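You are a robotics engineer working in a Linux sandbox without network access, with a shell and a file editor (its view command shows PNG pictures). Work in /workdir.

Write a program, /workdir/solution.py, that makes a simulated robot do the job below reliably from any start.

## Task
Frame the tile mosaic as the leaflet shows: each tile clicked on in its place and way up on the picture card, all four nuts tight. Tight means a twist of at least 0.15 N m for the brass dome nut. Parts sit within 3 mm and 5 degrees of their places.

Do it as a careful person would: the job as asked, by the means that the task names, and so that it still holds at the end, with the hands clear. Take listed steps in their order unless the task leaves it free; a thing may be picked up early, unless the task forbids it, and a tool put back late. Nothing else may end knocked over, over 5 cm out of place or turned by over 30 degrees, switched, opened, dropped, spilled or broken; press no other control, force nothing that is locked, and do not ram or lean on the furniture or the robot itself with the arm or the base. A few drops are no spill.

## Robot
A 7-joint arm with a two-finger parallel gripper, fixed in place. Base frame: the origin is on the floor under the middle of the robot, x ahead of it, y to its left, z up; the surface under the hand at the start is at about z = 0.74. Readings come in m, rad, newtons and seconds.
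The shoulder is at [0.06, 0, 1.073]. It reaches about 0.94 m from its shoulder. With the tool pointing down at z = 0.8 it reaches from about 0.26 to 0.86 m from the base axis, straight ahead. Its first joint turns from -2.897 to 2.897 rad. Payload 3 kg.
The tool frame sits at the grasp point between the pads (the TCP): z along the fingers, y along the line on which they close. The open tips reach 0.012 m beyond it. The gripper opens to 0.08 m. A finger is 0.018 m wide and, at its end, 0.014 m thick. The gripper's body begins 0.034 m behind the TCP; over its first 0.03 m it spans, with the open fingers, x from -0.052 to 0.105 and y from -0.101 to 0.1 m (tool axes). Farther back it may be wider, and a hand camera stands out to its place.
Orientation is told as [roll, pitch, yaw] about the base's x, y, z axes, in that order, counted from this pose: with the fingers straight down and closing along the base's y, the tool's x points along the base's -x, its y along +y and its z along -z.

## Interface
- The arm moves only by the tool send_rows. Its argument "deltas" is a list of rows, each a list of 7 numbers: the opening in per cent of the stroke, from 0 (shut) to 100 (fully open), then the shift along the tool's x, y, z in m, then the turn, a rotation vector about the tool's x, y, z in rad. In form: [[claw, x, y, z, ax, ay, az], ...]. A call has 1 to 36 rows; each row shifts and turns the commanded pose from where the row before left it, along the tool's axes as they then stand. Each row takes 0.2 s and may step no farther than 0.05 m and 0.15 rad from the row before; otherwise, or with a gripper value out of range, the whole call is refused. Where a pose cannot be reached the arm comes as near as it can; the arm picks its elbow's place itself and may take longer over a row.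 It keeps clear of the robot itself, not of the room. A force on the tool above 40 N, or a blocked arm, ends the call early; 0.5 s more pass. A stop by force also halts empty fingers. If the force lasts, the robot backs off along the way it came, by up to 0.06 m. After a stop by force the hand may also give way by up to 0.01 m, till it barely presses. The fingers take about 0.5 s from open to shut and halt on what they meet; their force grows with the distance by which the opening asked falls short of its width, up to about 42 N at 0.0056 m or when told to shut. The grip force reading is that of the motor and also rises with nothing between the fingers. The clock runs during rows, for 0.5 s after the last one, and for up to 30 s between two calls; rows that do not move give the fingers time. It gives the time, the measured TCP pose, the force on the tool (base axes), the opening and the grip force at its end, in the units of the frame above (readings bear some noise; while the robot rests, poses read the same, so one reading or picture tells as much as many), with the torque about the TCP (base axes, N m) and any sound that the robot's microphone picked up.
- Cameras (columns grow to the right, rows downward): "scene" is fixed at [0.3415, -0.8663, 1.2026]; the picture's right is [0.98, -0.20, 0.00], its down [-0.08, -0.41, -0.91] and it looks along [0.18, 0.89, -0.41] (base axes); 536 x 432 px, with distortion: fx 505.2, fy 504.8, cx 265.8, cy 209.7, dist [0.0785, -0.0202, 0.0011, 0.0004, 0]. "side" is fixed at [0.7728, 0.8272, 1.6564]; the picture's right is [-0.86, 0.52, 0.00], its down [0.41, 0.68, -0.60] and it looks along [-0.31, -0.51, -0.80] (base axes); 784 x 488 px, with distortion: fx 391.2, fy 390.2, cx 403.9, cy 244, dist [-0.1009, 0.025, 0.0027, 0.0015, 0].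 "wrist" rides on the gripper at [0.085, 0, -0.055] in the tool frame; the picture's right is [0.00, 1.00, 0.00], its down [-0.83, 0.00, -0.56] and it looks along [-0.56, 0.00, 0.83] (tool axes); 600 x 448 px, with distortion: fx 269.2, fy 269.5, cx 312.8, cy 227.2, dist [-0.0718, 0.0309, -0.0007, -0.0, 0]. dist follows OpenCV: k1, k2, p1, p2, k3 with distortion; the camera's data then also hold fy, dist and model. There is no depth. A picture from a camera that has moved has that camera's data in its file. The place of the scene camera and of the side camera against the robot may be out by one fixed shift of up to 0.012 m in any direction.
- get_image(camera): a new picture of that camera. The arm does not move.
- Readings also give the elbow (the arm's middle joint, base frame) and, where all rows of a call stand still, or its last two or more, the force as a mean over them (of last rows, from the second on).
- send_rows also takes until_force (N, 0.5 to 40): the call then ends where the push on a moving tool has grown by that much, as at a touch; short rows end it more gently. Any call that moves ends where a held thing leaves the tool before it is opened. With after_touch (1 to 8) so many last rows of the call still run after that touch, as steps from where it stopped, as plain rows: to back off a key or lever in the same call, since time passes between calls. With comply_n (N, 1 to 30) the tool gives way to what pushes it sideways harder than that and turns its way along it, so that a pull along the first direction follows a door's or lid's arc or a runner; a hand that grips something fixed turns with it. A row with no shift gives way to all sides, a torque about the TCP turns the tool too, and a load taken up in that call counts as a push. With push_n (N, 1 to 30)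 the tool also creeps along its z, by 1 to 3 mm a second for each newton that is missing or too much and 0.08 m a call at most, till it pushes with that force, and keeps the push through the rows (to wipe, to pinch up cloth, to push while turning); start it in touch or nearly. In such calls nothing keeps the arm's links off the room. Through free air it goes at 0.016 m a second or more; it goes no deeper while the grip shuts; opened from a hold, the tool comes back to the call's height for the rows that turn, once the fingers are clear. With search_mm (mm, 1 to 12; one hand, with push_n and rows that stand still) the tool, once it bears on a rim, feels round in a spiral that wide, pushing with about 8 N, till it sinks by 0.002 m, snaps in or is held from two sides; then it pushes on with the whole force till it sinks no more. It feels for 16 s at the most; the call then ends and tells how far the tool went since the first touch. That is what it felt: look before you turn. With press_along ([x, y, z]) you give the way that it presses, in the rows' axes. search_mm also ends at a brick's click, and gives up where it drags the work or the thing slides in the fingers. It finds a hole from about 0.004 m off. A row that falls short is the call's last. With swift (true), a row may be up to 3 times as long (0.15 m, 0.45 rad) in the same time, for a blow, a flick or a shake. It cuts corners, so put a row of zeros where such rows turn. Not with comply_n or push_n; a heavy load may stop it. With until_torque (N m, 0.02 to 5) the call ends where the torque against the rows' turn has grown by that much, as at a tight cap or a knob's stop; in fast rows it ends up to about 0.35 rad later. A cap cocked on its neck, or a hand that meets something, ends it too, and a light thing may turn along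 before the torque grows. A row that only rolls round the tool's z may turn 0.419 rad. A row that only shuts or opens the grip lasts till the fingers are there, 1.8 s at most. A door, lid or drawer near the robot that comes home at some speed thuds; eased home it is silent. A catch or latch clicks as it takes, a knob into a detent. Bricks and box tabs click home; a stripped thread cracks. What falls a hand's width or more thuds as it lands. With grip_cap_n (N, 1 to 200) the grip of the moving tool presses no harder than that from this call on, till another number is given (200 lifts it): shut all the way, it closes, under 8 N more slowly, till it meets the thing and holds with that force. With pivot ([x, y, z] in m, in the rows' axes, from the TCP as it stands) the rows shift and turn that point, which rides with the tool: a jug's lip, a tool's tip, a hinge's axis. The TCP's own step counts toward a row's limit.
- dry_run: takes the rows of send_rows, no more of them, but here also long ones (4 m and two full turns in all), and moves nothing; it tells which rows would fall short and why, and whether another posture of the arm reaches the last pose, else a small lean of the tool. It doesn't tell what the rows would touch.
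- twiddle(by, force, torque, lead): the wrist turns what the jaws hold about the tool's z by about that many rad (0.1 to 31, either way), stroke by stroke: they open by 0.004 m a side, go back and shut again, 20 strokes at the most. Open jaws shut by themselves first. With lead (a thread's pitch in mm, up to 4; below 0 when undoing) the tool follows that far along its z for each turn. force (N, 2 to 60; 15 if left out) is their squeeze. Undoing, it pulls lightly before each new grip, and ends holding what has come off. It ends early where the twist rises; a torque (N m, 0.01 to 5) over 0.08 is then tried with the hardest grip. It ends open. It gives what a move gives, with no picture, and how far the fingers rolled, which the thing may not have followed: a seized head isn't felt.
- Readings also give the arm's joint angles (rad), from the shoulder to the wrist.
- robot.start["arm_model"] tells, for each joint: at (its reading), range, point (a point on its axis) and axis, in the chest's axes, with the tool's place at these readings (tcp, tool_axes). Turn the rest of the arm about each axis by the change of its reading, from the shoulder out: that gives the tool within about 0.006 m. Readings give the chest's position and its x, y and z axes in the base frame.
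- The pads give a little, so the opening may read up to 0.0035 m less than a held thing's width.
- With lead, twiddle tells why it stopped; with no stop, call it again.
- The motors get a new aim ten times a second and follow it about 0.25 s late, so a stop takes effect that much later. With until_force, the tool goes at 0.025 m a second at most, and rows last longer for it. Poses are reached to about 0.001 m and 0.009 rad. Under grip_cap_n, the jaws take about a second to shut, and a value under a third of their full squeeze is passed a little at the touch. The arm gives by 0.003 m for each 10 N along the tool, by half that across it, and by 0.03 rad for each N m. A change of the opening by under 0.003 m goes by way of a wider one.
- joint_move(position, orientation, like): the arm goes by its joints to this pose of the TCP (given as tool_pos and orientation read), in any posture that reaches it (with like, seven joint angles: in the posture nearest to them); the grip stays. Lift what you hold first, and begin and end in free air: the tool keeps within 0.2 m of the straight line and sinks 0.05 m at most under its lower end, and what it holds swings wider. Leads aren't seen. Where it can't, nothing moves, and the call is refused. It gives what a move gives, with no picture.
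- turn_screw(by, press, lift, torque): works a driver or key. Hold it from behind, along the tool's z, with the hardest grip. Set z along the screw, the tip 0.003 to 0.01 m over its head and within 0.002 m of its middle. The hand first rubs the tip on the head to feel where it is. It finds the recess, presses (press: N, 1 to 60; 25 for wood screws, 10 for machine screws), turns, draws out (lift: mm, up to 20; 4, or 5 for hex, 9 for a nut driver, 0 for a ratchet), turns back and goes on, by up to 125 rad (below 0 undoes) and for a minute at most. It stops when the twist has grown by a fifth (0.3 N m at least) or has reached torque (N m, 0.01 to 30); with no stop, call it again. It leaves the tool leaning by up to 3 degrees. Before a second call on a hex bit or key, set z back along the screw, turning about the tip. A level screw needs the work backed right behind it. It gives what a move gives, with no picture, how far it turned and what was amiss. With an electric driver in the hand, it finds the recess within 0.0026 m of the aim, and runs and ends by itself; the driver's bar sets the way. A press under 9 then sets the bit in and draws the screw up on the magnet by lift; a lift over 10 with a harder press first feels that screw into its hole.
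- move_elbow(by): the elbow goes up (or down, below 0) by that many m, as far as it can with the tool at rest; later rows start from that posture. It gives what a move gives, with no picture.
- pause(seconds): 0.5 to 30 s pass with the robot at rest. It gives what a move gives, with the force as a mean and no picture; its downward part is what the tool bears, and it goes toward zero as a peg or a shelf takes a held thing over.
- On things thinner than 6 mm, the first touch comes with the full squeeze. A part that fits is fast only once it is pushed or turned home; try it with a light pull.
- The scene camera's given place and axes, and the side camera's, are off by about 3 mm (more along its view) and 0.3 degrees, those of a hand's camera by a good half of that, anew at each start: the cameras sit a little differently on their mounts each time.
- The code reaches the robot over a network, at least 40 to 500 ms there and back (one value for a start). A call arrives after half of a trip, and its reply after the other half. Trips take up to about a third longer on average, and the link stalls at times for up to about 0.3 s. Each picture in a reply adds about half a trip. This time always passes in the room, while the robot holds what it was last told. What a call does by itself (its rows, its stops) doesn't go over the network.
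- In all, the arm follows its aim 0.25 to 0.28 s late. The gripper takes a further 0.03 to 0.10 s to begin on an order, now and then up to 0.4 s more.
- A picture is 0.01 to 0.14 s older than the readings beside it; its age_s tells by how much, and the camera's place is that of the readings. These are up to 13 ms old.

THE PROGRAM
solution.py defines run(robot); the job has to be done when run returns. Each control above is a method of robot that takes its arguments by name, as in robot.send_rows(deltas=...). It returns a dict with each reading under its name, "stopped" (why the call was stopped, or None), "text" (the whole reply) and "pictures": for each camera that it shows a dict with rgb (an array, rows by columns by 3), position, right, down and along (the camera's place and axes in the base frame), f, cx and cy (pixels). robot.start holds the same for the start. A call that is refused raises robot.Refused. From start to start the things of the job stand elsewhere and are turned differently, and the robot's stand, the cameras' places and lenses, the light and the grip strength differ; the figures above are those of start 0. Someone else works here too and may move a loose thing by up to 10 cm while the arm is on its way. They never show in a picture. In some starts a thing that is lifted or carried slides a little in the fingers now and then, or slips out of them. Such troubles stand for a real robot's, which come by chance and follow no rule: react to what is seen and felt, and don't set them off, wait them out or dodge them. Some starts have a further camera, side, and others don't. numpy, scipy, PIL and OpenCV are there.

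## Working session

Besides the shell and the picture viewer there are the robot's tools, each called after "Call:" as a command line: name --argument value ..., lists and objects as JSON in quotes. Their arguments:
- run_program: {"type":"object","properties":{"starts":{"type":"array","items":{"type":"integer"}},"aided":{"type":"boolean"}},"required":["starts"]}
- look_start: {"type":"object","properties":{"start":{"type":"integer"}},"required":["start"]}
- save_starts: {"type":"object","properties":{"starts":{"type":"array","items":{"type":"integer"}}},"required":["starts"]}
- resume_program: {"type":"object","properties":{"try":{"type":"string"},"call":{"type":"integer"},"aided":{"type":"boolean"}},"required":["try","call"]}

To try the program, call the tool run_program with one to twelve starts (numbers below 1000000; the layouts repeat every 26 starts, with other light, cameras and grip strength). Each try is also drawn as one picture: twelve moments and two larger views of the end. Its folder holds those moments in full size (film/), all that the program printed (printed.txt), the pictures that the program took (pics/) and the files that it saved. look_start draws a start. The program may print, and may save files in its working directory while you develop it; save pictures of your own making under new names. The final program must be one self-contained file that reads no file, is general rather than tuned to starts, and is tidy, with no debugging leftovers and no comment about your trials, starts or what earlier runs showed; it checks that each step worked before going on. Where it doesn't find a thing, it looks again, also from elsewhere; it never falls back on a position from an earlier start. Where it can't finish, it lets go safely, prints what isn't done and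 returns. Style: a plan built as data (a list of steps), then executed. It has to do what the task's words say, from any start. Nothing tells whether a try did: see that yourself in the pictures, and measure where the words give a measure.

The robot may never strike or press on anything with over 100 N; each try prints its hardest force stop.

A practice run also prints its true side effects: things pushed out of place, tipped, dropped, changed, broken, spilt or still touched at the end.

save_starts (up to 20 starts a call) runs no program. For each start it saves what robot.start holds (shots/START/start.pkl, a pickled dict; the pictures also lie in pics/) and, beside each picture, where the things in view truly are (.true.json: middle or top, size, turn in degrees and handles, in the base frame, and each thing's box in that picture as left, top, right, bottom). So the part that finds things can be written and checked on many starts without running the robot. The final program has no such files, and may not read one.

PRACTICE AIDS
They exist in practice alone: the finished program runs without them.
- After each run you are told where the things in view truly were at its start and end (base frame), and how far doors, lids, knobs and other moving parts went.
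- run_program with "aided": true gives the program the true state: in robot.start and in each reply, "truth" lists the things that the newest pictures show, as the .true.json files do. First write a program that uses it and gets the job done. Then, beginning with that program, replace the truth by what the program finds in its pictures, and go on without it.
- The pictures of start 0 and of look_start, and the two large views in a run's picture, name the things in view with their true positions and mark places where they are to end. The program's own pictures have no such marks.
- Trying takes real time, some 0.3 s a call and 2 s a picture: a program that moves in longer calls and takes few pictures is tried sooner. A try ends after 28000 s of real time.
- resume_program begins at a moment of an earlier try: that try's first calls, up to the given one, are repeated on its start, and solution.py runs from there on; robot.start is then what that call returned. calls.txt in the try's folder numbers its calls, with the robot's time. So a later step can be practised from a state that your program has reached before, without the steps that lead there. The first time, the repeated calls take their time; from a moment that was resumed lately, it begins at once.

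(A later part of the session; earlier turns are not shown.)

```bash
cd /workdir && cat src/a_base.py src/b_view.py
```

```text
"""Frame the tile mosaic: click the tiles on as the picture card shows, lay the rails, tighten the nuts.

All seeing is done with the wrist camera. Things are spotted in top-down resamplings of its pictures and then
measured by fitting their edges. Poses are 4 x 4 matrices; a part's origin is the middle of its underside.
"""
import itertools
from dataclasses import dataclass

import cv2
import numpy as np
from scipy.optimize import linear_sum_assignment
from scipy.spatial.transform import Rotation


# ---------------------------------------------------------------- geometry

def pose(position=(0, 0, 0), turn=(0, 0, 0)):
    """Pose from a position and a rotation vector or matrix."""
    result = np.eye(4)
    result[:3, :3] = turn if np.ndim(turn) == 2 else Rotation.from_rotvec(turn).as_matrix()
    result[:3, 3] = position
    return result


def flat_pose(x, y, z, yaw=0.0):
    return pose((x, y, z), (0, 0, yaw))


def nudge(change):
    return pose(change[:3], change[3:6])


def raised(frame, height):
    return pose((0, 0, height)) @ frame


def inverse(frame):
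    return pose(-frame[:3, :3].T @ frame[:3, 3], frame[:3, :3].T)


def apply(frame, points):
    return np.asarray(points) @ frame[:3, :3].T + frame[:3, 3]


def turn_of(frame):
    return Rotation.from_matrix(frame[:3, :3]).as_rotvec()


def yaw_of(frame):
    return np.arctan2(frame[1, 0], frame[0, 0])


def tilt_of(frame):
    return np.arccos(np.clip(frame[2, 2], -1, 1))


def wrap(angle, period=2 * np.pi):
    return (angle + period / 2) % period - period / 2


def apart(a, b):
    """Horizontal distance between two poses."""
    return np.hypot(*(a[:2, 3] - b[:2, 3]))


def unit(vectors):
    return vectors / (np.linalg.norm(vectors, axis=-1, keepdims=True) + 1e-12)


def lattice(*axes):
    """All combinations of the values given for each coordinate, one to a row."""
    return np.stack(np.meshgrid(*axes, indexing="ij"), -1).reshape(-1, len(axes))


def span(half, step):
    """Values a step apart from -half to half, with zero among them."""
    count = int(round(half / step))
    return np.arange(-count, count + 1) * step


# ---------------------------------------------------------------- the robot

SHOULDER = np.array([0.06, 0.0, 1.073])
ARM_LENGTH = 0.7194                 # shoulder to wrist, stretched
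WRIST_BACK, WRIST_ASIDE = 0.207, 0.088
ROLL_RANGE = (-2.07, 3.64)          # of the hand about its axis, from where the camera faces the arm
TOOL_DOWN = np.diag([-1.0, 1.0, -1.0])
STROKE = 0.08
TIP, FINGER_WIDTH, FINGER_THICKNESS = 0.012, 0.018, 0.014
GIVE = np.array([0.00015, 0.00015, 0.0003])     # m per N
CAMERA_TILT = 0.597
CAMERA = pose((0.085, 0, -0.055), (0, -CAMERA_TILT, 0)) @ pose(turn=(0, 0, np.pi / 2))
HAND = np.vstack([lattice([-0.035, 0.035], [-0.102, -0.05, 0, 0.05, 0.102], [-0.034, -0.11]),
                  lattice([-0.052, 0.07, 0.105], [-0.03, 0, 0.03], [-0.034, -0.08])])


# ---------------------------------------------------------------- the kit

TABLE_GUESS = 0.74
BOARD_SIZE = (0.39, 0.192, 0.012)
PITCH, STUD_SIDE, SEAT_HEIGHT, STUD_TOP = 0.066, 0.024, 0.018, 0.024
STUDS = [(PITCH * (column - 2), PITCH * (0.5 - row)) for row in range(2) for column in range(5)]
BOLT_X, BOLT_Y, BOLT_TOP = 0.184, 0.085, 0.041
BOLTS = [(-BOLT_X, -BOLT_Y), (BOLT_X, BOLT_Y), (BOLT_X, -BOLT_Y), (-BOLT_X, BOLT_Y)]
TILE_SIDE, TILE_HEIGHT = 0.05, 0.012
RAIL_WIDTH, RAIL_HEIGHT, HOLE_RADIUS = 0.022, 0.02, 0.004
NUT_PROFILE = [(0.0108, 0.0), (0.0108, 0.008), (0.0098, 0.0108), (0.0075, 0.0131), (0.004, 0.0146), (0.0, 0.015)]


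def prism_edges(profile, width, step):
    """Samples on the edges of an anticlockwise (x, z) profile drawn out along y.

    Each holds a point, its tangent and the normals of the two faces that meet there.
    """
    corners = [np.array([x, 0, z]) for x, z in profile]
    across = np.array([0, 1.0, 0])
    samples = []

    def add(start, end, normal, other):
        length = np.linalg.norm(end - start)
        for share in np.linspace(0.002 / length, 1 - 0.002 / length, max(2, int(length / step))):
            samples.append([start + share * (end - start), unit(end - start), normal, other])

    for before, here, after in zip(np.roll(corners, 1, 0), corners, np.roll(corners, -1, 0)):
        normal, previous = np.cross(across, unit(after - here)), np.cross(across, unit(here - before))
        for side in (-across, across):
            add(here + side * width / 2, after + side * width / 2, normal, side)
        if previous @ (after - here) < 0:
            add(here - across * width / 2, here + across * width / 2, normal, previous)
    return np.array(samples)


def block_edges(size, step):
    x, z = size[0] / 2, size[2]
    return prism_edges([(-x, 0), (x, 0), (x, z), (-x, z)], size[1], step)


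def hole_edges(x, z, up):
    angles = np.linspace(0, 2 * np.pi, 16, endpoint=False)
    return np.array([[(x + HOLE_RADIUS * np.cos(a), HOLE_RADIUS * np.sin(a), z), (-np.sin(a), np.cos(a), 0),
                      (0, 0, up), (0, 0, -up)] for a in angles])


def moved_edges(frame, edges):
    moved = edges @ frame[:3, :3].T
    moved[:, 0] += frame[:3, 3]
    return moved


@dataclass(eq=False)
class Kind:
    """A kind of part: its outer size, its solid as (centre, size) blocks, and its edges (None if it is round)."""
    name: str
    size: tuple
    blocks: list
    edges: np.ndarray
    grip_depth: float       # how far below its top the finger tips take it


def rail_kind(name, length, laps_low):
    end, step, half = length / 2, length / 2 - RAIL_WIDTH, RAIL_HEIGHT / 2
    profile = [(-end, 0), (end, 0), (end, half), (step, half), (step, RAIL_HEIGHT), (-step, RAIL_HEIGHT),
               (-step, half), (-end, half)]
    holes = [hole_edges(x, z, up) for x in (RAIL_WIDTH / 2 - end, end - RAIL_WIDTH / 2)
             for z, up in ((half, 1), (0, -1))]
    edges = np.vstack([prism_edges(profile, RAIL_WIDTH, 0.005)] + holes)
    if not laps_low:
        edges = moved_edges(pose((0, 0, RAIL_HEIGHT), (np.pi, 0, 0)), edges)
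    blocks = [((0, 0, half), (2 * step, RAIL_WIDTH, RAIL_HEIGHT)),
              ((0, 0, half / 2 if laps_low else 1.5 * half), (length, RAIL_WIDTH, half))]
    return Kind(name, (length, RAIL_WIDTH, RAIL_HEIGHT), blocks, edges, 0.012)


TILE_SIZE = (TILE_SIDE, TILE_SIDE, TILE_HEIGHT)
TILE = Kind("tile", TILE_SIZE, [((0, 0, TILE_HEIGHT / 2), TILE_SIZE)], block_edges(TILE_SIZE, 0.003), 0.008)
LONG_RAIL = rail_kind("long rail", BOARD_SIZE[0], laps_low=True)
SHORT_RAIL = rail_kind("short rail", BOARD_SIZE[1], laps_low=False)
RAILS = (LONG_RAIL, SHORT_RAIL)
NUT = Kind("nut", (0.022, 0.022, 0.015), [((0, 0, 0.007), (0.02, 0.02, 0.014))], None, 0.012)
NUT_SKIN = np.array([(r * np.cos(a), r * np.sin(a), z) for r, z in NUT_PROFILE
                     for a in np.linspace(0, 2 * np.pi, 72, endpoint=False)])
BOARD_EDGES = block_edges(BOARD_SIZE, 0.008)
STUD_EDGES = block_edges((STUD_SIDE, STUD_SIDE, STUD_TOP - SEAT_HEIGHT), 0.004)


@dataclass(eq=False)
class Part:
    """A part and its pose. A tile also has, for each cell of the card, its likeness and the yaw that goes with it."""
    kind: Kind
    pose: np.ndarray
    quality: float = 1.0
    likeness: np.ndarray = None
    yaws: np.ndarray = None

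    def solid(self):
        return [(self.pose @ pose(centre), np.array(size) / 2) for centre, size in self.kind.blocks]

    def middle(self):
        return apply(self.pose, (0, 0, self.kind.size[2] / 2))


def distance_to(solid, points):
    """Distance of each point from the nearest of the (pose, half size) blocks."""
    nearest = np.full(np.shape(points)[:-1], 1.0)
    for frame, half in solid:
        outside = np.maximum(np.abs(apply(inverse(frame), points)) - half, 0)
        nearest = np.minimum(nearest, np.linalg.norm(outside, axis=-1))
    return nearest


def hidden_by(solid, eye, points):
    """Which of the points lie behind one of the blocks, as seen from the eye."""
    hidden = np.zeros(len(points), bool)
    for frame, half in solid:
        local = inverse(frame)
        start = apply(local, eye)
        way = apply(local, points) - start + 1e-12
        low, high = (0.0004 - half - start) / way, (half - 0.0004 - start) / way
        enter, leave = np.minimum(low, high).max(1), np.maximum(low, high).min(1)
        hidden |= (enter < leave) & (enter < 1) & (leave > 0)
    return hidden


# ---------------------------------------------------------------- pictures

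class Eye:
    """Calibration of the wrist camera: its true mount, and the shift of its reported place against the tool's."""

    def __init__(self):
        self.mount = CAMERA
        self.shifts = []
        self.shift = np.zeros(3)

    def view(self, picture, reading):
        view = View(self, picture, reading["width"])
        self.shifts.append((view.reported @ inverse(CAMERA))[:3, 3] - reading["tool_pos"])
        self.shift = np.median(self.shifts, axis=0)
        return view


def read_pixels(image, pixels):
    """The image, interpolated at pixel coordinates of any shape."""
    flat = np.clip(pixels, -1e4, 1e4).reshape(-1, 2).astype(np.float32)
    padded = np.pad(flat, ((0, -len(flat) % 1024), (0, 0))).reshape(-1, 1024, 2)
    values = cv2.remap(image, padded, None, cv2.INTER_LINEAR, borderMode=cv2.BORDER_REPLICATE)
    return values.reshape(-1, *image.shape[2:])[:len(flat)].reshape(pixels.shape[:-1] + image.shape[2:])


class View:
    """One picture of the wrist camera."""

    def __init__(self, eye, picture, opening):
        self.eye = eye
        self.rgb = np.asarray(picture["rgb"], np.float32)
        u, _, vt = np.linalg.svd(np.array([picture["right"], picture["down"], picture["along"]], float).T)
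        self.reported = pose(picture["position"], u @ vt)
        self.focal = np.array([picture["f"], picture.get("fy", picture["f"])])
        self.centre = np.array([picture["cx"], picture["cy"]])
        self.distortion = np.array(picture.get("dist", np.zeros(5)), float)
        smooth = cv2.GaussianBlur(16 * np.sqrt(self.rgb), (0, 0), 0.6)
        self.slopes = [cv2.Scharr(smooth, -1, dx, 1 - dx, scale=1 / 32) for dx in (1, 0)]
        self.clear = self.clear_of_hand(opening)

    @property
    def tool(self):
        return pose(-self.eye.shift) @ self.reported @ inverse(CAMERA)

    @property
    def camera(self):
        return self.tool @ self.eye.mount

    def clear_of_hand(self, opening):
        """Mask of the pixels that neither the fingers nor the gripper's body cover."""
        mask = np.zeros(self.rgb.shape[:2], np.uint8)
        mask[3:-3, 4:-3] = 1
        to_camera = inverse(self.eye.mount)
        inner = opening / 2
        pieces = [lattice([-0.0105, 0.0105], [inner - 0.0005, inner + 0.016], [0.0135, -0.011]),
                  np.vstack([lattice([-0.0105, 0.0105], [inner + 0.003, inner + 0.016], [-0.009]),
                             lattice([-0.012, 0.012], [inner + 0.004, inner + 0.028], [-0.024, -0.04])])]
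        for piece, side in itertools.product(pieces, (1, -1)):
            corners = self.pixels(apply(to_camera, piece * (1, side, 1)))
            cv2.fillConvexPoly(mask, cv2.convexHull(np.round(corners).astype(np.int32)), 0)
        mask[int(self.pixels(apply(to_camera, (0.022, 0, -0.034)))[1]):] = 0
        return mask

    def pixels(self, points):
        """Pixels of points given in the camera's frame."""
        depth = np.maximum(points[..., 2], 1e-3)
        x, y = points[..., 0] / depth, points[..., 1] / depth
        k1, k2, p1, p2, k3 = self.distortion
        r = np.minimum(x * x + y * y, 4.0)
        scale = 1 + r * (k1 + r * (k2 + r * k3))
        bent = [x * scale + 2 * p1 * x * y + p2 * (r + 2 * x * x), y * scale + p1 * (r + 2 * y * y) + 2 * p2 * x * y]
        return np.stack(bent, -1) * self.focal + self.centre

    def project(self, points):
        return self.pixels(apply(inverse(self.camera), points))

    def shows(self, pixels):
        return read_pixels(self.clear, np.round(pixels)) > 0

    def sees(self, points):
        return self.shows(self.project(points))

    def colours(self, points, step):
        """Colours at points about a step apart, and which of the points are in sight."""
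        pixels = self.project(points)
        seen = self.shows(pixels)
        ranges = np.linalg.norm(points[seen] - self.camera[:3, 3], axis=-1)
        spacing = step * self.focal[0] / np.median(ranges) if seen.any() else 1.0
        image = cv2.GaussianBlur(self.rgb, (0, 0), 0.4 * spacing) if spacing > 1.3 else self.rgb
        return read_pixels(image, pixels), seen

    def ray(self, pixels):
        """Directions, in the base frame, of the rays through pixels."""
        matrix = np.array([[self.focal[0], 0, self.centre[0]], [0, self.focal[1], self.centre[1]], [0, 0, 1]])
        ideal = cv2.undistortPoints(np.array(pixels, float).reshape(-1, 1, 2), matrix, self.distortion)[:, 0]
        return unit(np.c_[ideal, np.ones(len(ideal))]) @ self.camera[:3, :3].T


def plane(frame, xs, ys, z):
    """A raster of points at height z in the frame; its rows go with y and its columns with x."""
    return apply(frame, lattice(ys, xs, [z])[:, [1, 0, 2]]).reshape(len(ys), len(xs), 3)


# ---------------------------------------------------------------- measuring by edges

def outline(view, edges, to_camera, solid=(), creases=True):
    """The edge samples of a body that the view shows: points in the body's frame and their normals in the picture.

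    The solid, in the body's frame too, hides what lies behind it. Without edges the body is a nut.
    """
    eye = inverse(to_camera)[:3, 3]
    if edges is None:
        angles = np.linspace(0, 2 * np.pi, 48, endpoint=False)
        normals = np.c_[np.cos(angles), np.sin(angles)]
        points = NUT_SKIN[np.argmax(view.pixels(apply(to_camera, NUT_SKIN)) @ normals.T, axis=0)]
    else:
        facing = np.einsum("nfk,nk->nf", edges[:, 2:], unit(eye - edges[:, 0]))
        wanted = (facing.max(1) > 0.03) & ((facing.min(1) < 0.03) | (creases & (facing.min(1) > 0.25)))
        points, tangents = edges[wanted, 0], edges[wanted, 1]
        along = unit(view.pixels(apply(to_camera, points + 1e-4 * tangents)) - view.pixels(apply(to_camera, points)))
        normals = along[:, ::-1] * (1, -1)
    if not len(points):
        return points, normals
    keep = view.shows(view.pixels(apply(to_camera, points))) & ~hidden_by(solid, eye, points)
    return points[keep], normals[keep]


def edge_strength(view, pixels, normals):
    """How sharply the colour changes along the normals."""
    along = normals[..., ::-1] * (1, -1)
    slope = sum(read_pixels(image, pixels + side * along) * normals[..., axis, None]
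                for side in (-1.2, 0, 1.2) for axis, image in enumerate(view.slopes))
    return np.linalg.norm(slope, axis=-1) / 3


def nearest_edges(view, pixels, normals, reach):
    """For each pixel the offset along its normal to the best edge within reach, and whether there is one."""
    offsets = np.linspace(-1, 1, 25) * reach[:, None]
    strength = edge_strength(view, pixels[:, None] + offsets[..., None] * normals[:, None], normals[:, None])
    peaks = (strength[:, 1:-1] >= strength[:, :-2]) & (strength[:, 1:-1] > strength[:, 2:])
    merit = peaks * strength[:, 1:-1] * np.exp(-1.5 * np.linspace(-1, 1, 25)[1:-1] ** 2)
    rows, best = np.arange(len(pixels)), merit.argmax(1) + 1
    near = np.clip(strength - 0.7 * strength[rows, best, None], 0, None)
    near *= np.abs(offsets - offsets[rows, best, None]) < 1.3
    offset = (near * offsets).sum(1) / (near.sum(1) + 1e-9)
    found = (merit.max(1) > 0) & (strength[rows, best] > 3.0)
    return offset, found & view.shows(pixels + offset[:, None] * normals)


def fit_edges(views, edges, to_camera, spread, reaches, solid=()):
    """The parameters that lay a body's edges on those in the views, and the share of them that is confirmed.

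    to_camera(parameters, view) is the body's pose in that camera; spread is each parameter's prior deviation from 0;
    reaches are the distances, in m, over which edges are sought in one round after the other.
    """
    spread = np.array(spread, float)
    free = np.flatnonzero(spread)
    values, support = np.zeros(len(spread)), 0.0
    for reach in reaches:
        matches, sought = [], 0
        for view in views:
            frame = to_camera(values, view)
            points, normals = outline(view, edges, frame, solid, creases=reach < 0.002)
            if len(points):
                seen = apply(frame, points)
                pixels = view.pixels(seen)
                window = np.maximum(reach * view.focal[0] / seen[:, 2], 2.0)
                offset, found = nearest_edges(view, pixels, normals, window)
                target = (pixels * normals).sum(1) + offset
                matches.append((view, points[found], normals[found], target[found], window[found]))
                sought += len(points)
        if sum(len(match[1]) for match in matches) < 12:
            return values, 0.0

        def misses(trial):
            return np.concatenate([(view.pixels(apply(to_camera(trial, view), points)) * normals).sum(1) - target
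                                   for view, points, normals, target, _ in matches])

        scale = 0.25 * np.concatenate([match[4] for match in matches])
        for _ in range(4):
            miss = misses(values)
            slopes = np.array([(misses(values + 1e-5 * step) - miss) / 1e-5 for step in np.eye(len(values))[free]]).T
            weighted = slopes.T / (1 + (miss / scale) ** 2)
            values[free] -= np.linalg.solve(weighted @ slopes + np.diag(spread[free] ** -2),
                                            weighted @ miss + values[free] / spread[free] ** 2)
        support = np.sum(np.abs(misses(values)) < 1.0) / sought
    return values, support


LYING = (0.004, 0.004, 0, 0, 0, 0.1)
LOOSE = (0.004, 0.004, 0.004, 0.1, 0.1, 0.1)


def measure(views, part, spread=LYING, others=(), reaches=(0.004, 0.003, 0.0015, 0.001)):
    """The part with its pose fitted to the views; its quality is the share of its edges that they confirm."""
    local = inverse(part.pose)
    own = [part] if part.kind in RAILS else []
    solid = [(local @ frame, half) for other in [*own, *others] for frame, half in other.solid()]
    if part.kind is NUT:
        spread = (*spread[:3], 0, 0, 0)
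    change, support = fit_edges(views, part.kind.edges, lambda x, view: inverse(view.camera) @ part.pose @ nudge(x),
                                spread, reaches, solid)
    return Part(part.kind, part.pose @ nudge(change), support, part.likeness, part.yaws)
```

```bash
cd /workdir && cat src/c_spot.py t1.py ex_head.py lib.py
```

```text
# ---------------------------------------------------------------- spotting things

CELL = 0.002    # raster of the top-down resamplings


def box_mean(image, width, height=None):
    return cv2.blur(image, (int(width) | 1, int(height or width) | 1), borderType=cv2.BORDER_CONSTANT)


def disc(radius):
    return (np.hypot(*np.meshgrid(span(np.ceil(radius), 1), span(np.ceil(radius), 1))) <= radius).astype(np.uint8)


def peaks(score, floor, radius):
    """Rows and columns of the local maxima above the floor, best first."""
    score = score.copy()
    while score.max() > floor:
        row, column = np.unravel_index(score.argmax(), score.shape)
        yield row, column
        cv2.circle(score, (int(column), int(row)), int(radius), float(floor), -1)


def tint(rgb):
    """Colours as log red over green, log green over blue and log green."""
    logs = np.log(np.maximum(rgb, 0) + 8)
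    return np.stack([logs[..., 0] - logs[..., 1], logs[..., 1] - logs[..., 2], logs[..., 1]], -1)


def spot_board(view):
    """The board's pose by its ten light studs, its y pointing away from the robot; None unless all are in sight."""
    step = 0.003
    xs, ys = view.camera[0, 3] + span(0.6, step), view.camera[1, 3] + span(0.6, step)
    points = plane(np.eye(4), xs, ys, TABLE_GUESS + STUD_TOP)
    rgb, seen = view.colours(points, step)
    light = np.log(rgb.min(-1) + 8)
    inner, middle, outer = (box_mean(light, side) for side in (5, 9, 15))
    response = np.minimum(inner - (225 * outer - 81 * middle) / 144, 0.5) * seen
    response = cv2.dilate(response.astype(np.float32), disc(1))
    best, board = 0.2, None
    for yaw in np.radians(np.arange(0, 180, 1.5)):
        shifts = np.round(apply(flat_pose(0, 0, 0, yaw), np.c_[STUDS, np.zeros(10)]) / step).astype(int)
        layers = np.array([np.roll(response, (-dy, -dx), (0, 1)) for dx, dy, _ in shifts])
        score = np.minimum(layers.mean(0), 2 * layers.min(0)).astype(np.float32)
        score = cv2.blur(score, (3, 3))
        if score.max() > best:
            best = score.max()
            x, y, _ = points[np.unravel_index(score.argmax(), score.shape)]
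            away = (x - SHOULDER[0]) * -np.sin(yaw) + y * np.cos(yaw) > 0
            board = flat_pose(x, y, TABLE_GUESS, yaw if away else yaw - np.pi)
    return board


def read_card(view):
    """The ten cells of the picture card as small upright images, row by row; None if its grey panel is not in sight."""
    side, rim = 33, 4
    panel = lattice(np.arange(2 * side) + 0.5, np.arange(5 * side) + 0.5).reshape(2 * side, 5 * side, 2)[..., ::-1]
    from_middle = np.abs(panel % side - side / 2).max(-1)
    light = cv2.GaussianBlur(view.rgb.min(-1), (0, 0), 0.7)
    to_camera = view.camera[:3, :3]
    best, cells = 3.0, None
    for level in np.arange(50, 200, 8):
        dark = cv2.morphologyEx((light < level).astype(np.uint8), cv2.MORPH_OPEN, disc(1))
        for contour in cv2.findContours(dark, cv2.RETR_LIST, cv2.CHAIN_APPROX_NONE)[0]:
            if cv2.contourArea(contour) < 8000 or not view.shows(contour[:, 0]).all():
                continue
            rays = view.ray(contour[:, 0]) @ to_camera
            hull = cv2.convexHull((view.focal[0] * rays[:, :2] / rays[:, 2:]).astype(np.float32))
            corners = cv2.approxPolyDP(hull, 0.03 * cv2.arcLength(hull, True), True)[:, 0]
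            if len(corners) != 4 or cv2.contourArea(corners) < 0.9 * cv2.contourArea(hull):
                continue
            corners = upright_corners(np.c_[corners / view.focal[0], np.ones(4)], to_camera)
            mapping = cv2.getPerspectiveTransform(np.float32([(0, 0), (5, 0), (5, 2), (0, 2)]) * side, corners)
            ideal = cv2.perspectiveTransform(panel.astype(np.float32), mapping)
            image = read_pixels(cv2.GaussianBlur(view.rgb, (0, 0), 0.6), view.pixels(np.dstack([ideal, np.ones(ideal.shape[:2])])))
            gaps = (from_middle > side / 2 - rim + 1) & (box_mean(np.ones(from_middle.shape), 3) > 0.99)
            unlike = np.linalg.norm(tint(image) - np.median(tint(image)[gaps], axis=0), axis=-1)
            inside = (unlike * (from_middle < side / 2 - rim - 1)).reshape(2, side, 5, side).mean((1, 3))
            contrast = inside.min() / unlike[gaps].mean()
            if contrast > best:
                best = contrast
                cells = [image[r * side + rim:(r + 1) * side - rim, c * side + rim:(c + 1) * side - rim]
                         for r in range(2) for c in range(5)]
    return cells


def upright_corners(rays, to_base):
    """The four rays to an upright rectangle, as ideal picture points from its top left corner clockwise."""
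    if np.cross(rays[1] - rays[0], rays[2] - rays[1])[2] < 0:
        rays = rays[::-1]
    heights = unit(rays @ to_base.T)[:, 2]
    first = np.argmax(heights + np.roll(heights, -1))
    return np.roll(rays, -first, axis=0)[:, :2].astype(np.float32)


class TileMatcher:
    """Compares patches of a top-down resampling with the card's cells, turned every way."""
    REACH = 16
    YAWS = np.radians(np.arange(0, 360, 6))

    def __init__(self, cells):
        offsets = lattice(span(self.REACH, 1), span(self.REACH, 1))[:, ::-1]
        middle = (len(cells[0]) - 1) / 2
        masks, patterns = [], []
        for yaw in self.YAWS:
            local = offsets @ flat_pose(0, 0, 0, yaw)[:2, :2]
            mask = np.abs(local).max(1) < middle - 0.4
            turned = np.array([read_pixels(np.sqrt(cell), middle + local * (1, -1)) for cell in cells])
            turned = (turned - turned[:, mask].mean(1, keepdims=True)) * mask[:, None]
            masks.append(mask)
            patterns.append(unit(turned.reshape(len(cells), -1)))
        self.masks, self.patterns = np.float32(masks), np.float32(patterns)
        self.hues = np.array([self.hue(np.sqrt(cell).mean((0, 1))) for cell in cells])

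    @staticmethod
    def hue(colour):
        return colour / colour.mean(-1, keepdims=True) - 1

    def compare(self, rgb, rows, columns):
        """Likeness of the patches round these raster points, by point, yaw and cell."""
        padded = np.pad(np.sqrt(np.maximum(rgb, 0)), [(self.REACH, self.REACH)] * 2 + [(0, 0)], "edge")
        windows = np.lib.stride_tricks.sliding_window_view(padded, (2 * self.REACH + 1,) * 2, (0, 1))
        patches = windows[rows, columns].reshape(len(rows), 3, -1)
        counts = self.masks.sum(1)
        means = patches @ self.masks.T / counts
        energy = (patches ** 2).sum(1) @ self.masks.T - (means ** 2).sum(1) * counts
        product = patches.transpose(0, 2, 1).reshape(len(rows), -1) @ self.patterns.reshape(-1, patches[0].size).T
        pattern = product.reshape(len(rows), len(self.YAWS), -1) / np.sqrt(np.maximum(energy, 0) + 0.3 * counts)[..., None]
        hue = self.hue(means.mean(2) + 1e-3)
        return pattern - 0.3 * np.linalg.norm(hue[:, None] - self.hues, axis=-1)[:, None]

    def spot(self, rgb, allowed):
        """(row, column, likeness for each cell, yaw for each cell) of every tile in the allowed part of the raster."""
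        roots = np.sqrt(np.maximum(rgb, 0))
        busy = (box_mean(roots ** 2, 13) - box_mean(roots, 13) ** 2).sum(-1) > 2.0
        rows, columns = 2 * np.array(np.nonzero((busy & allowed)[::2, ::2]))
        score = np.zeros(allowed.shape, np.float32)
        for start in range(0, len(rows), 2000):
            chunk = rows[start:start + 2000], columns[start:start + 2000]
            score[chunk] = self.compare(rgb, *chunk).max((1, 2))
        for row, column in peaks(score, 0.5, 20):
            near = np.clip(lattice(span(2, 1), span(2, 1)).astype(int) + (row, column), 0, np.array(score.shape) - 1)
            likeness = self.compare(rgb, *near.T)
            best = likeness.max((1, 2)).argmax()
            yield *near[best], likeness[best].max(0), self.YAWS[likeness[best].argmax(0)]


def spot_rails(tints, seen):
    """(kind, row, column, yaw, score) of the brown bars in a raster of tints, taken against the table's."""
    brown = np.exp(-(((tints[..., 0] - 0.38) / 0.19) ** 2 + ((tints[..., 1] - 0.27) / 0.3) ** 2) ** 2)
    brown = np.float32(brown * (tints[..., 2] < -0.12) * seen)
    labels = cv2.connectedComponents(cv2.dilate(np.uint8(box_mean(brown, 5) > 0.6), disc(5)))[1]
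    for label in range(1, labels.max() + 1):
        spots = np.argwhere(labels == label)
        middle, reach = (spots.min(0) + spots.max(0)) / 2, int(np.hypot(*np.ptp(spots, axis=0)) / 2) + 10
        piece = brown * (labels == label)
        while piece.sum() > 500:
            found = best_bar(piece, np.float32(seen), middle, reach)
            if found[4] < 0.62:
                break
            yield found
            kind, row, column, yaw, _ = found
            bar = cv2.boxPoints(((float(column), float(row)), (kind.size[0] / CELL + 8, 17), float(np.degrees(yaw))))
            cv2.fillConvexPoly(piece, np.round(bar).astype(np.int32), 0)


def best_bar(brown, seen, middle, reach):
    best = (None, 0, 0, 0, 0)
    for yaw in np.radians(np.arange(0, 180, 1.5)):
        turn = flat_pose(0, 0, 0, yaw)[:2, :2]
        to_raster = np.c_[turn, middle[::-1] - turn @ (reach, reach)]
        level, sight = (cv2.warpAffine(image, to_raster, (2 * reach + 1,) * 2, flags=cv2.INTER_LINEAR | cv2.WARP_INVERSE_MAP)
                        for image in (brown, seen))
        beyond = box_mean(level + 1 - sight, 7, 7)
        core = cv2.GaussianBlur(level, (1, 17), 0, sigmaY=3)
        for kind in RAILS:
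            cells = kind.size[0] / CELL
            ends = np.maximum(*(np.roll(beyond, side * int(cells / 2 + 6), 1) for side in (1, -1)))
            score = box_mean(core, cells, 1) - 0.35 * ends + (0.06 if kind is LONG_RAIL else 0)
            if score.max() > best[4]:
                row, column = np.unravel_index(score.argmax(), score.shape)
                best = (kind, *(to_raster @ (column, row, 1))[::-1], yaw, score.max())
    return best


def spot_nuts(tints, allowed):
    """(row, column, score) of the brass discs in a raster of tints, taken against the table's."""
    brass = np.clip((tints[..., 1] - 0.2) / 0.3, 0, 1) * (tints[..., 0] > -0.1) * (tints[..., 0] < 0.45 * tints[..., 1])
    inner = np.pad(disc(5), 7).astype(np.float32)
    ring = (disc(12) - np.pad(disc(8), 4)).astype(np.float32)
    score = cv2.filter2D(np.float32(brass), -1, inner / inner.sum() - 2 * ring / ring.sum()) * allowed
    for row, column in peaks(score, 0.45, 9):
        yield row, column, score[row, column]


from core import *
import lib,glob,pickle,time
np.set_printoptions(precision=4,suppress=True,linewidth=200)
print(CAMERA)
for f in sorted(glob.glob('runs/007*/data.pkl')):
    eye=Eye(); V=[eye.view(c,r) for _,r,c in pickle.load(open(f,'rb'))]
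    t=time.time(); B=[spot_board(v) for v in V]
    print(f,[None if b is None else np.r_[b[:2,3],yaw_of(b)] for b in B],round(time.time()-t,1))
def V(p,w):
    c=lib.load(p); return View(Eye(),c,w)
v=V('runs/003_start0/pics/026_wrist',0.08); t=time.time(); cells=read_card(v); print(cells is not None,time.time()-t)
ims=[]
for p,w in (('runs/004_start0/pics/035_wrist',.08),('runs/005_start0/pics/017_wrist',.049),('runs/006_start0/pics/209_wrist',.0207)):
    v=V(p,w); im=v.rgb.copy(); cs=cv2.findContours(v.clear,cv2.RETR_LIST,1)[0]; cv2.drawContours(im,cs,-1,(255,0,0),1); ims.append(im[224:])
lib.save('v/a.png',np.hstack(ims).astype(np.uint8))
import numpy as np, cv2, pickle, json, time
from scipy.spatial.transform import Rotation as Rot
np.set_printoptions(precision=4,suppress=True,linewidth=200)
R0=np.diag([-1.,1,-1])
def rpy2R(o): return Rot.from_euler('xyz',o).as_matrix()@R0
def R2rpy(R): return Rot.from_matrix(R@R0).as_euler('xyz')
def down(yaw,pitch=0): return rpy2R([0,pitch,yaw])
class Arm:
    def __init__(s,robot):
        s.r=robot; s.last=robot.start; s.claw=100; s.sync()
    def sync(s): s.cp=s.p; s.cR=s.R
    @property
    def p(s): return np.array(s.last['tool_pos'])
    @property
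    def R(s): return rpy2R(s.last['orientation'])
    def rows(s,p,R,step=0.045,astep=0.14):
        dp=np.array(p)-s.cp; rv=Rot.from_matrix(s.cR.T@R).as_rotvec()
        n=max(1,int(np.ceil(max(np.linalg.norm(dp)/step,np.linalg.norm(rv)/astep))))
        rows=[];Rc=s.cR
        for i in range(n):
            rows.append([s.claw,*map(float,Rc.T@dp/n),*map(float,rv/n)]); Rc=Rc@Rot.from_rotvec(rv/n).as_matrix()
        return rows
    def show(s,tag=''):
        l=s.last
        ex={k:v for k,v in l.items() if k not in ['stopped', 'text', 't', 'tool_pos', 'orientation', 'force', 'moment', 'width', 'grip_force', 'joint angles', 'elbow', "joints allow a turn about the tool's z of", 'chest position', 'chest axes', 'pictures','truth','arm_model','stops so far','mean force'] and not k.startswith('stopped')}
        print(tag,'t',l['t'],'p',l['tool_pos'],'e',np.round((s.p-s.cp)*1e3,1),np.round(Rot.from_matrix(s.R@s.cR.T).as_rotvec()*1e3).astype(int),'F',l['force'],'M',l['moment'],'w',l['width'],'g',l['grip_force'],(l['stopped'] or '')[:110],ex or '')
    def go(s,p,R=None,step=0.045,astep=0.14,tag='go',**kw):
        if R is None: R=s.cR
        rows=s.rows(p,R,step,astep)
        for i in range(0,len(rows),36):
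            s.last=s.r.send_rows(deltas=rows[i:i+36],**kw)
        s.cp=np.array(p,float); s.cR=R
        s.show(tag)
        s.sync()
        return s.last
    def rel(s,d,**kw): return s.go(s.cp+d,**kw)
    def fix(s,p,R,n=2):
        for i in range(n): s.go(p,R,tag=' fix')
    def grip(s,w,**kw):
        s.claw=float(np.clip(w/0.08*100,0,100))
        s.last=s.r.send_rows(deltas=[[s.claw,0,0,0,0,0,0]],**kw); s.show('grip')
    def push(s,n,rows=3,**kw):
        s.last=s.r.send_rows(deltas=[[s.claw,0,0,0,0,0,0]]*rows,push_n=n,**kw); s.show('push'); s.sync()
    def pause(s,t=0.5):
        s.last=s.r.pause(seconds=t); s.show('pause')
    def pic(s,cam='wrist'):
        r=s.r.get_image(camera=cam); return r['pictures'][cam]
    def camgo(s,c,R):
        return s.go(np.array(c)-R@np.array([0.085,0,-0.055]),R)
B=np.array([0.6242,0.1509,0]); BY=-1.5702
def bpt(u,v,z): return B+Rot.from_euler('z',BY).as_matrix()@[u,v,0]+[0,0,z]
def pick(a,xy,yaw,z,w,cap=200):
    R=down(yaw); a.go([*a.cp[:2],0.86],tag='-'); a.claw=w/.08*100; a.go([*xy,0.85],R,tag='-'); a.go([*xy,z+0.03],R,tag='-'); a.fix(np.array([*xy,z+0.03]),R,1)
    a.rel([0,0,-0.03],step=0.01,tag='at'); a.grip(0,grip_cap_n=cap); a.pic(); a.rel([0,0,0.1],tag='up'); a.pic()
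import numpy as np, cv2, pickle, json
from scipy.spatial.transform import Rotation as Rot
R0=np.diag([-1.,1,-1])
def rpy2R(o): return Rot.from_euler('xyz',o).as_matrix()@R0
def R2rpy(R): return Rot.from_matrix(R@R0).as_euler('xyz')
def camR(c): 
    M=np.array([c['right'],c['down'],c['along']],float)
    u,s,vt=np.linalg.svd(M); return u@vt
def K(c): return np.array([[c['f'],0,c['cx']],[0,c.get('fy',c['f']),c['cy']],[0,0,1.]])
def project(c,P):
    P=np.asarray(P,float); q=(P-np.array(c['position']))@camR(c).T
    x=q[...,0]/q[...,2]; y=q[...,1]/q[...,2]
    k1,k2,p1,p2,k3=c.get('dist',[0]*5); r=x*x+y*y; s=1+r*(k1+r*(k2+r*k3))
    return np.stack([c['f']*(x*s+2*p1*x*y+p2*(r+2*x*x))+c['cx'],c.get('fy',c['f'])*(y*s+p1*(r+2*y*y)+2*p2*x*y)+c['cy']],-1)
def ray(c,uv):
    p=cv2.undistortPointsIter(np.array(uv,float).reshape(-1,1,2),K(c),np.array(c.get('dist',[0]*5),float),None,None,(3,50,1e-9)).reshape(-1,2)
    d=np.c_[p,np.ones(len(p))]@camR(c); return d/np.linalg.norm(d,axis=1)[:,None]
def onz(c,uv,z):
    d=ray(c,uv); o=np.array(c['position']); return o+d*((z-o[2])/d[:,2])[:,None]
def tri(obs):
    A=np.zeros((3,3));b=np.zeros(3)
    for c,uv in obs:
        d=ray(c,uv)[0]; M=np.eye(3)-np.outer(d,d); A+=M; b+=M@np.array(c['position'])
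    return np.linalg.solve(A,b)
def load(p):
    c=json.load(open(p+'.json')); c['rgb']=cv2.imread(p+'.png')[...,::-1].copy(); return c
def save(n,rgb,s=1):
    if s!=1: rgb=cv2.resize(rgb,None,fx=s,fy=s,interpolation=cv2.INTER_CUBIC)
    cv2.imwrite(n,rgb[...,::-1] if rgb.ndim==3 else rgb)
def ortho(c,o,ex,ey,w,h,res):
    u,v=np.meshgrid((np.arange(int(w/res))-int(w/res)/2+.5)*res,(np.arange(int(h/res))-int(h/res)/2+.5)*res)
    P=np.array(o)+u[...,None]*np.array(ex)+v[...,None]*np.array(ey)
    uv=project(c,P).astype(np.float32)
    return cv2.remap(c['rgb'],uv[...,0],uv[...,1],cv2.INTER_CUBIC)
```

```bash
cd /workdir && ls runs runs/007_start15 runs/007_start15/pics && cat montage.py && python montage.py v/a.png 2 1 runs/007_start15/pics/*wrist.png; cat runs/007_start15/*.txt | head -60
```

```text
runs:
003_start0
004_start0
005_start0
006_start0
007_start1
007_start15
007_start17
007_start18
007_start2
007_start5
008_start0

runs/007_start15:
calls.txt
data.pkl
film
film.png
log.txt
pics
printed.txt
solution.py

runs/007_start15/pics:
000_scene.json
000_scene.png
000_side.json
000_side.png
000_wrist.json
000_wrist.png
003_wrist.json
003_wrist.png
007_wrist.json
007_wrist.png
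011_wrist.json
011_wrist.png
014_wrist.json
014_wrist.png
import sys, cv2, numpy as np
def montage(files, cols, out, scale=1.0, labels=None):
    ims=[cv2.imread(f) for f in files]
    h=max(i.shape[0] for i in ims); w=max(i.shape[1] for i in ims)
    rows=(len(ims)+cols-1)//cols
    M=np.zeros((rows*h,cols*w,3),np.uint8)
    for k,i in enumerate(ims):
        i=i.copy()
        cv2.putText(i,str(labels[k] if labels else files[k])[-30:],(5,18),0,0.6,(0,255,255),1)
        M[k//cols*h:k//cols*h+i.shape[0],k%cols*w:k%cols*w+i.shape[1]]=i
    if scale!=1: M=cv2.resize(M,None,fx=scale,fy=scale,interpolation=cv2.INTER_AREA if scale<1 else cv2.INTER_CUBIC)
    cv2.imwrite(out,M)
if __name__=='__main__':
    montage(sys.argv[4:],int(sys.argv[2]),sys.argv[1],float(sys.argv[3]))
1 2.1 s send_rows
2 3.1 s send_rows
3 3.1 s get_image
4 5.2 s send_rows
5 6.1 s send_rows
6 6.2 s get_image
7 9.0 s send_rows
8 10.8 s send_rows
9 10.8 s get_image
10 12.8 s send_rows
11 13.8 s send_rows
12 13.9 s get_image
go t 2.1 p [0.3866, 0.4121, 1.1351] e [-0.9 -0.6 -1.1] [1 1 0] F [0.1, -0.5, 0.1] M [0.02, 0.05, 0.02] w 0.0801 g 0.0  
go t 5.2 p [0.565, 0.1556, 1.1362] e [ 1.7 -0.1 -0. ] [ 3  6 -5] F [-0.5, 0.7, 0.1] M [0.0, -0.03, 0.04] w 0.0801 g 0.0  
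go t 9.0 p [0.5617, -0.1542, 1.1397] e [-1.6  1.5  3.5] [ 1 -2  2] F [0.1, 0.4, -0.5] M [-0.04, -0.01, 0.02] w 0.0801 g 0.0  
go t 12.8 p [0.3882, -0.4114, 1.136] e [ 0.7  1.3 -0.2] [-3  0 -3] F [-0.4, 0.3, 0.0] M [-0.06, 0.05, 0.04] w 0.0801 g 0.0  
```

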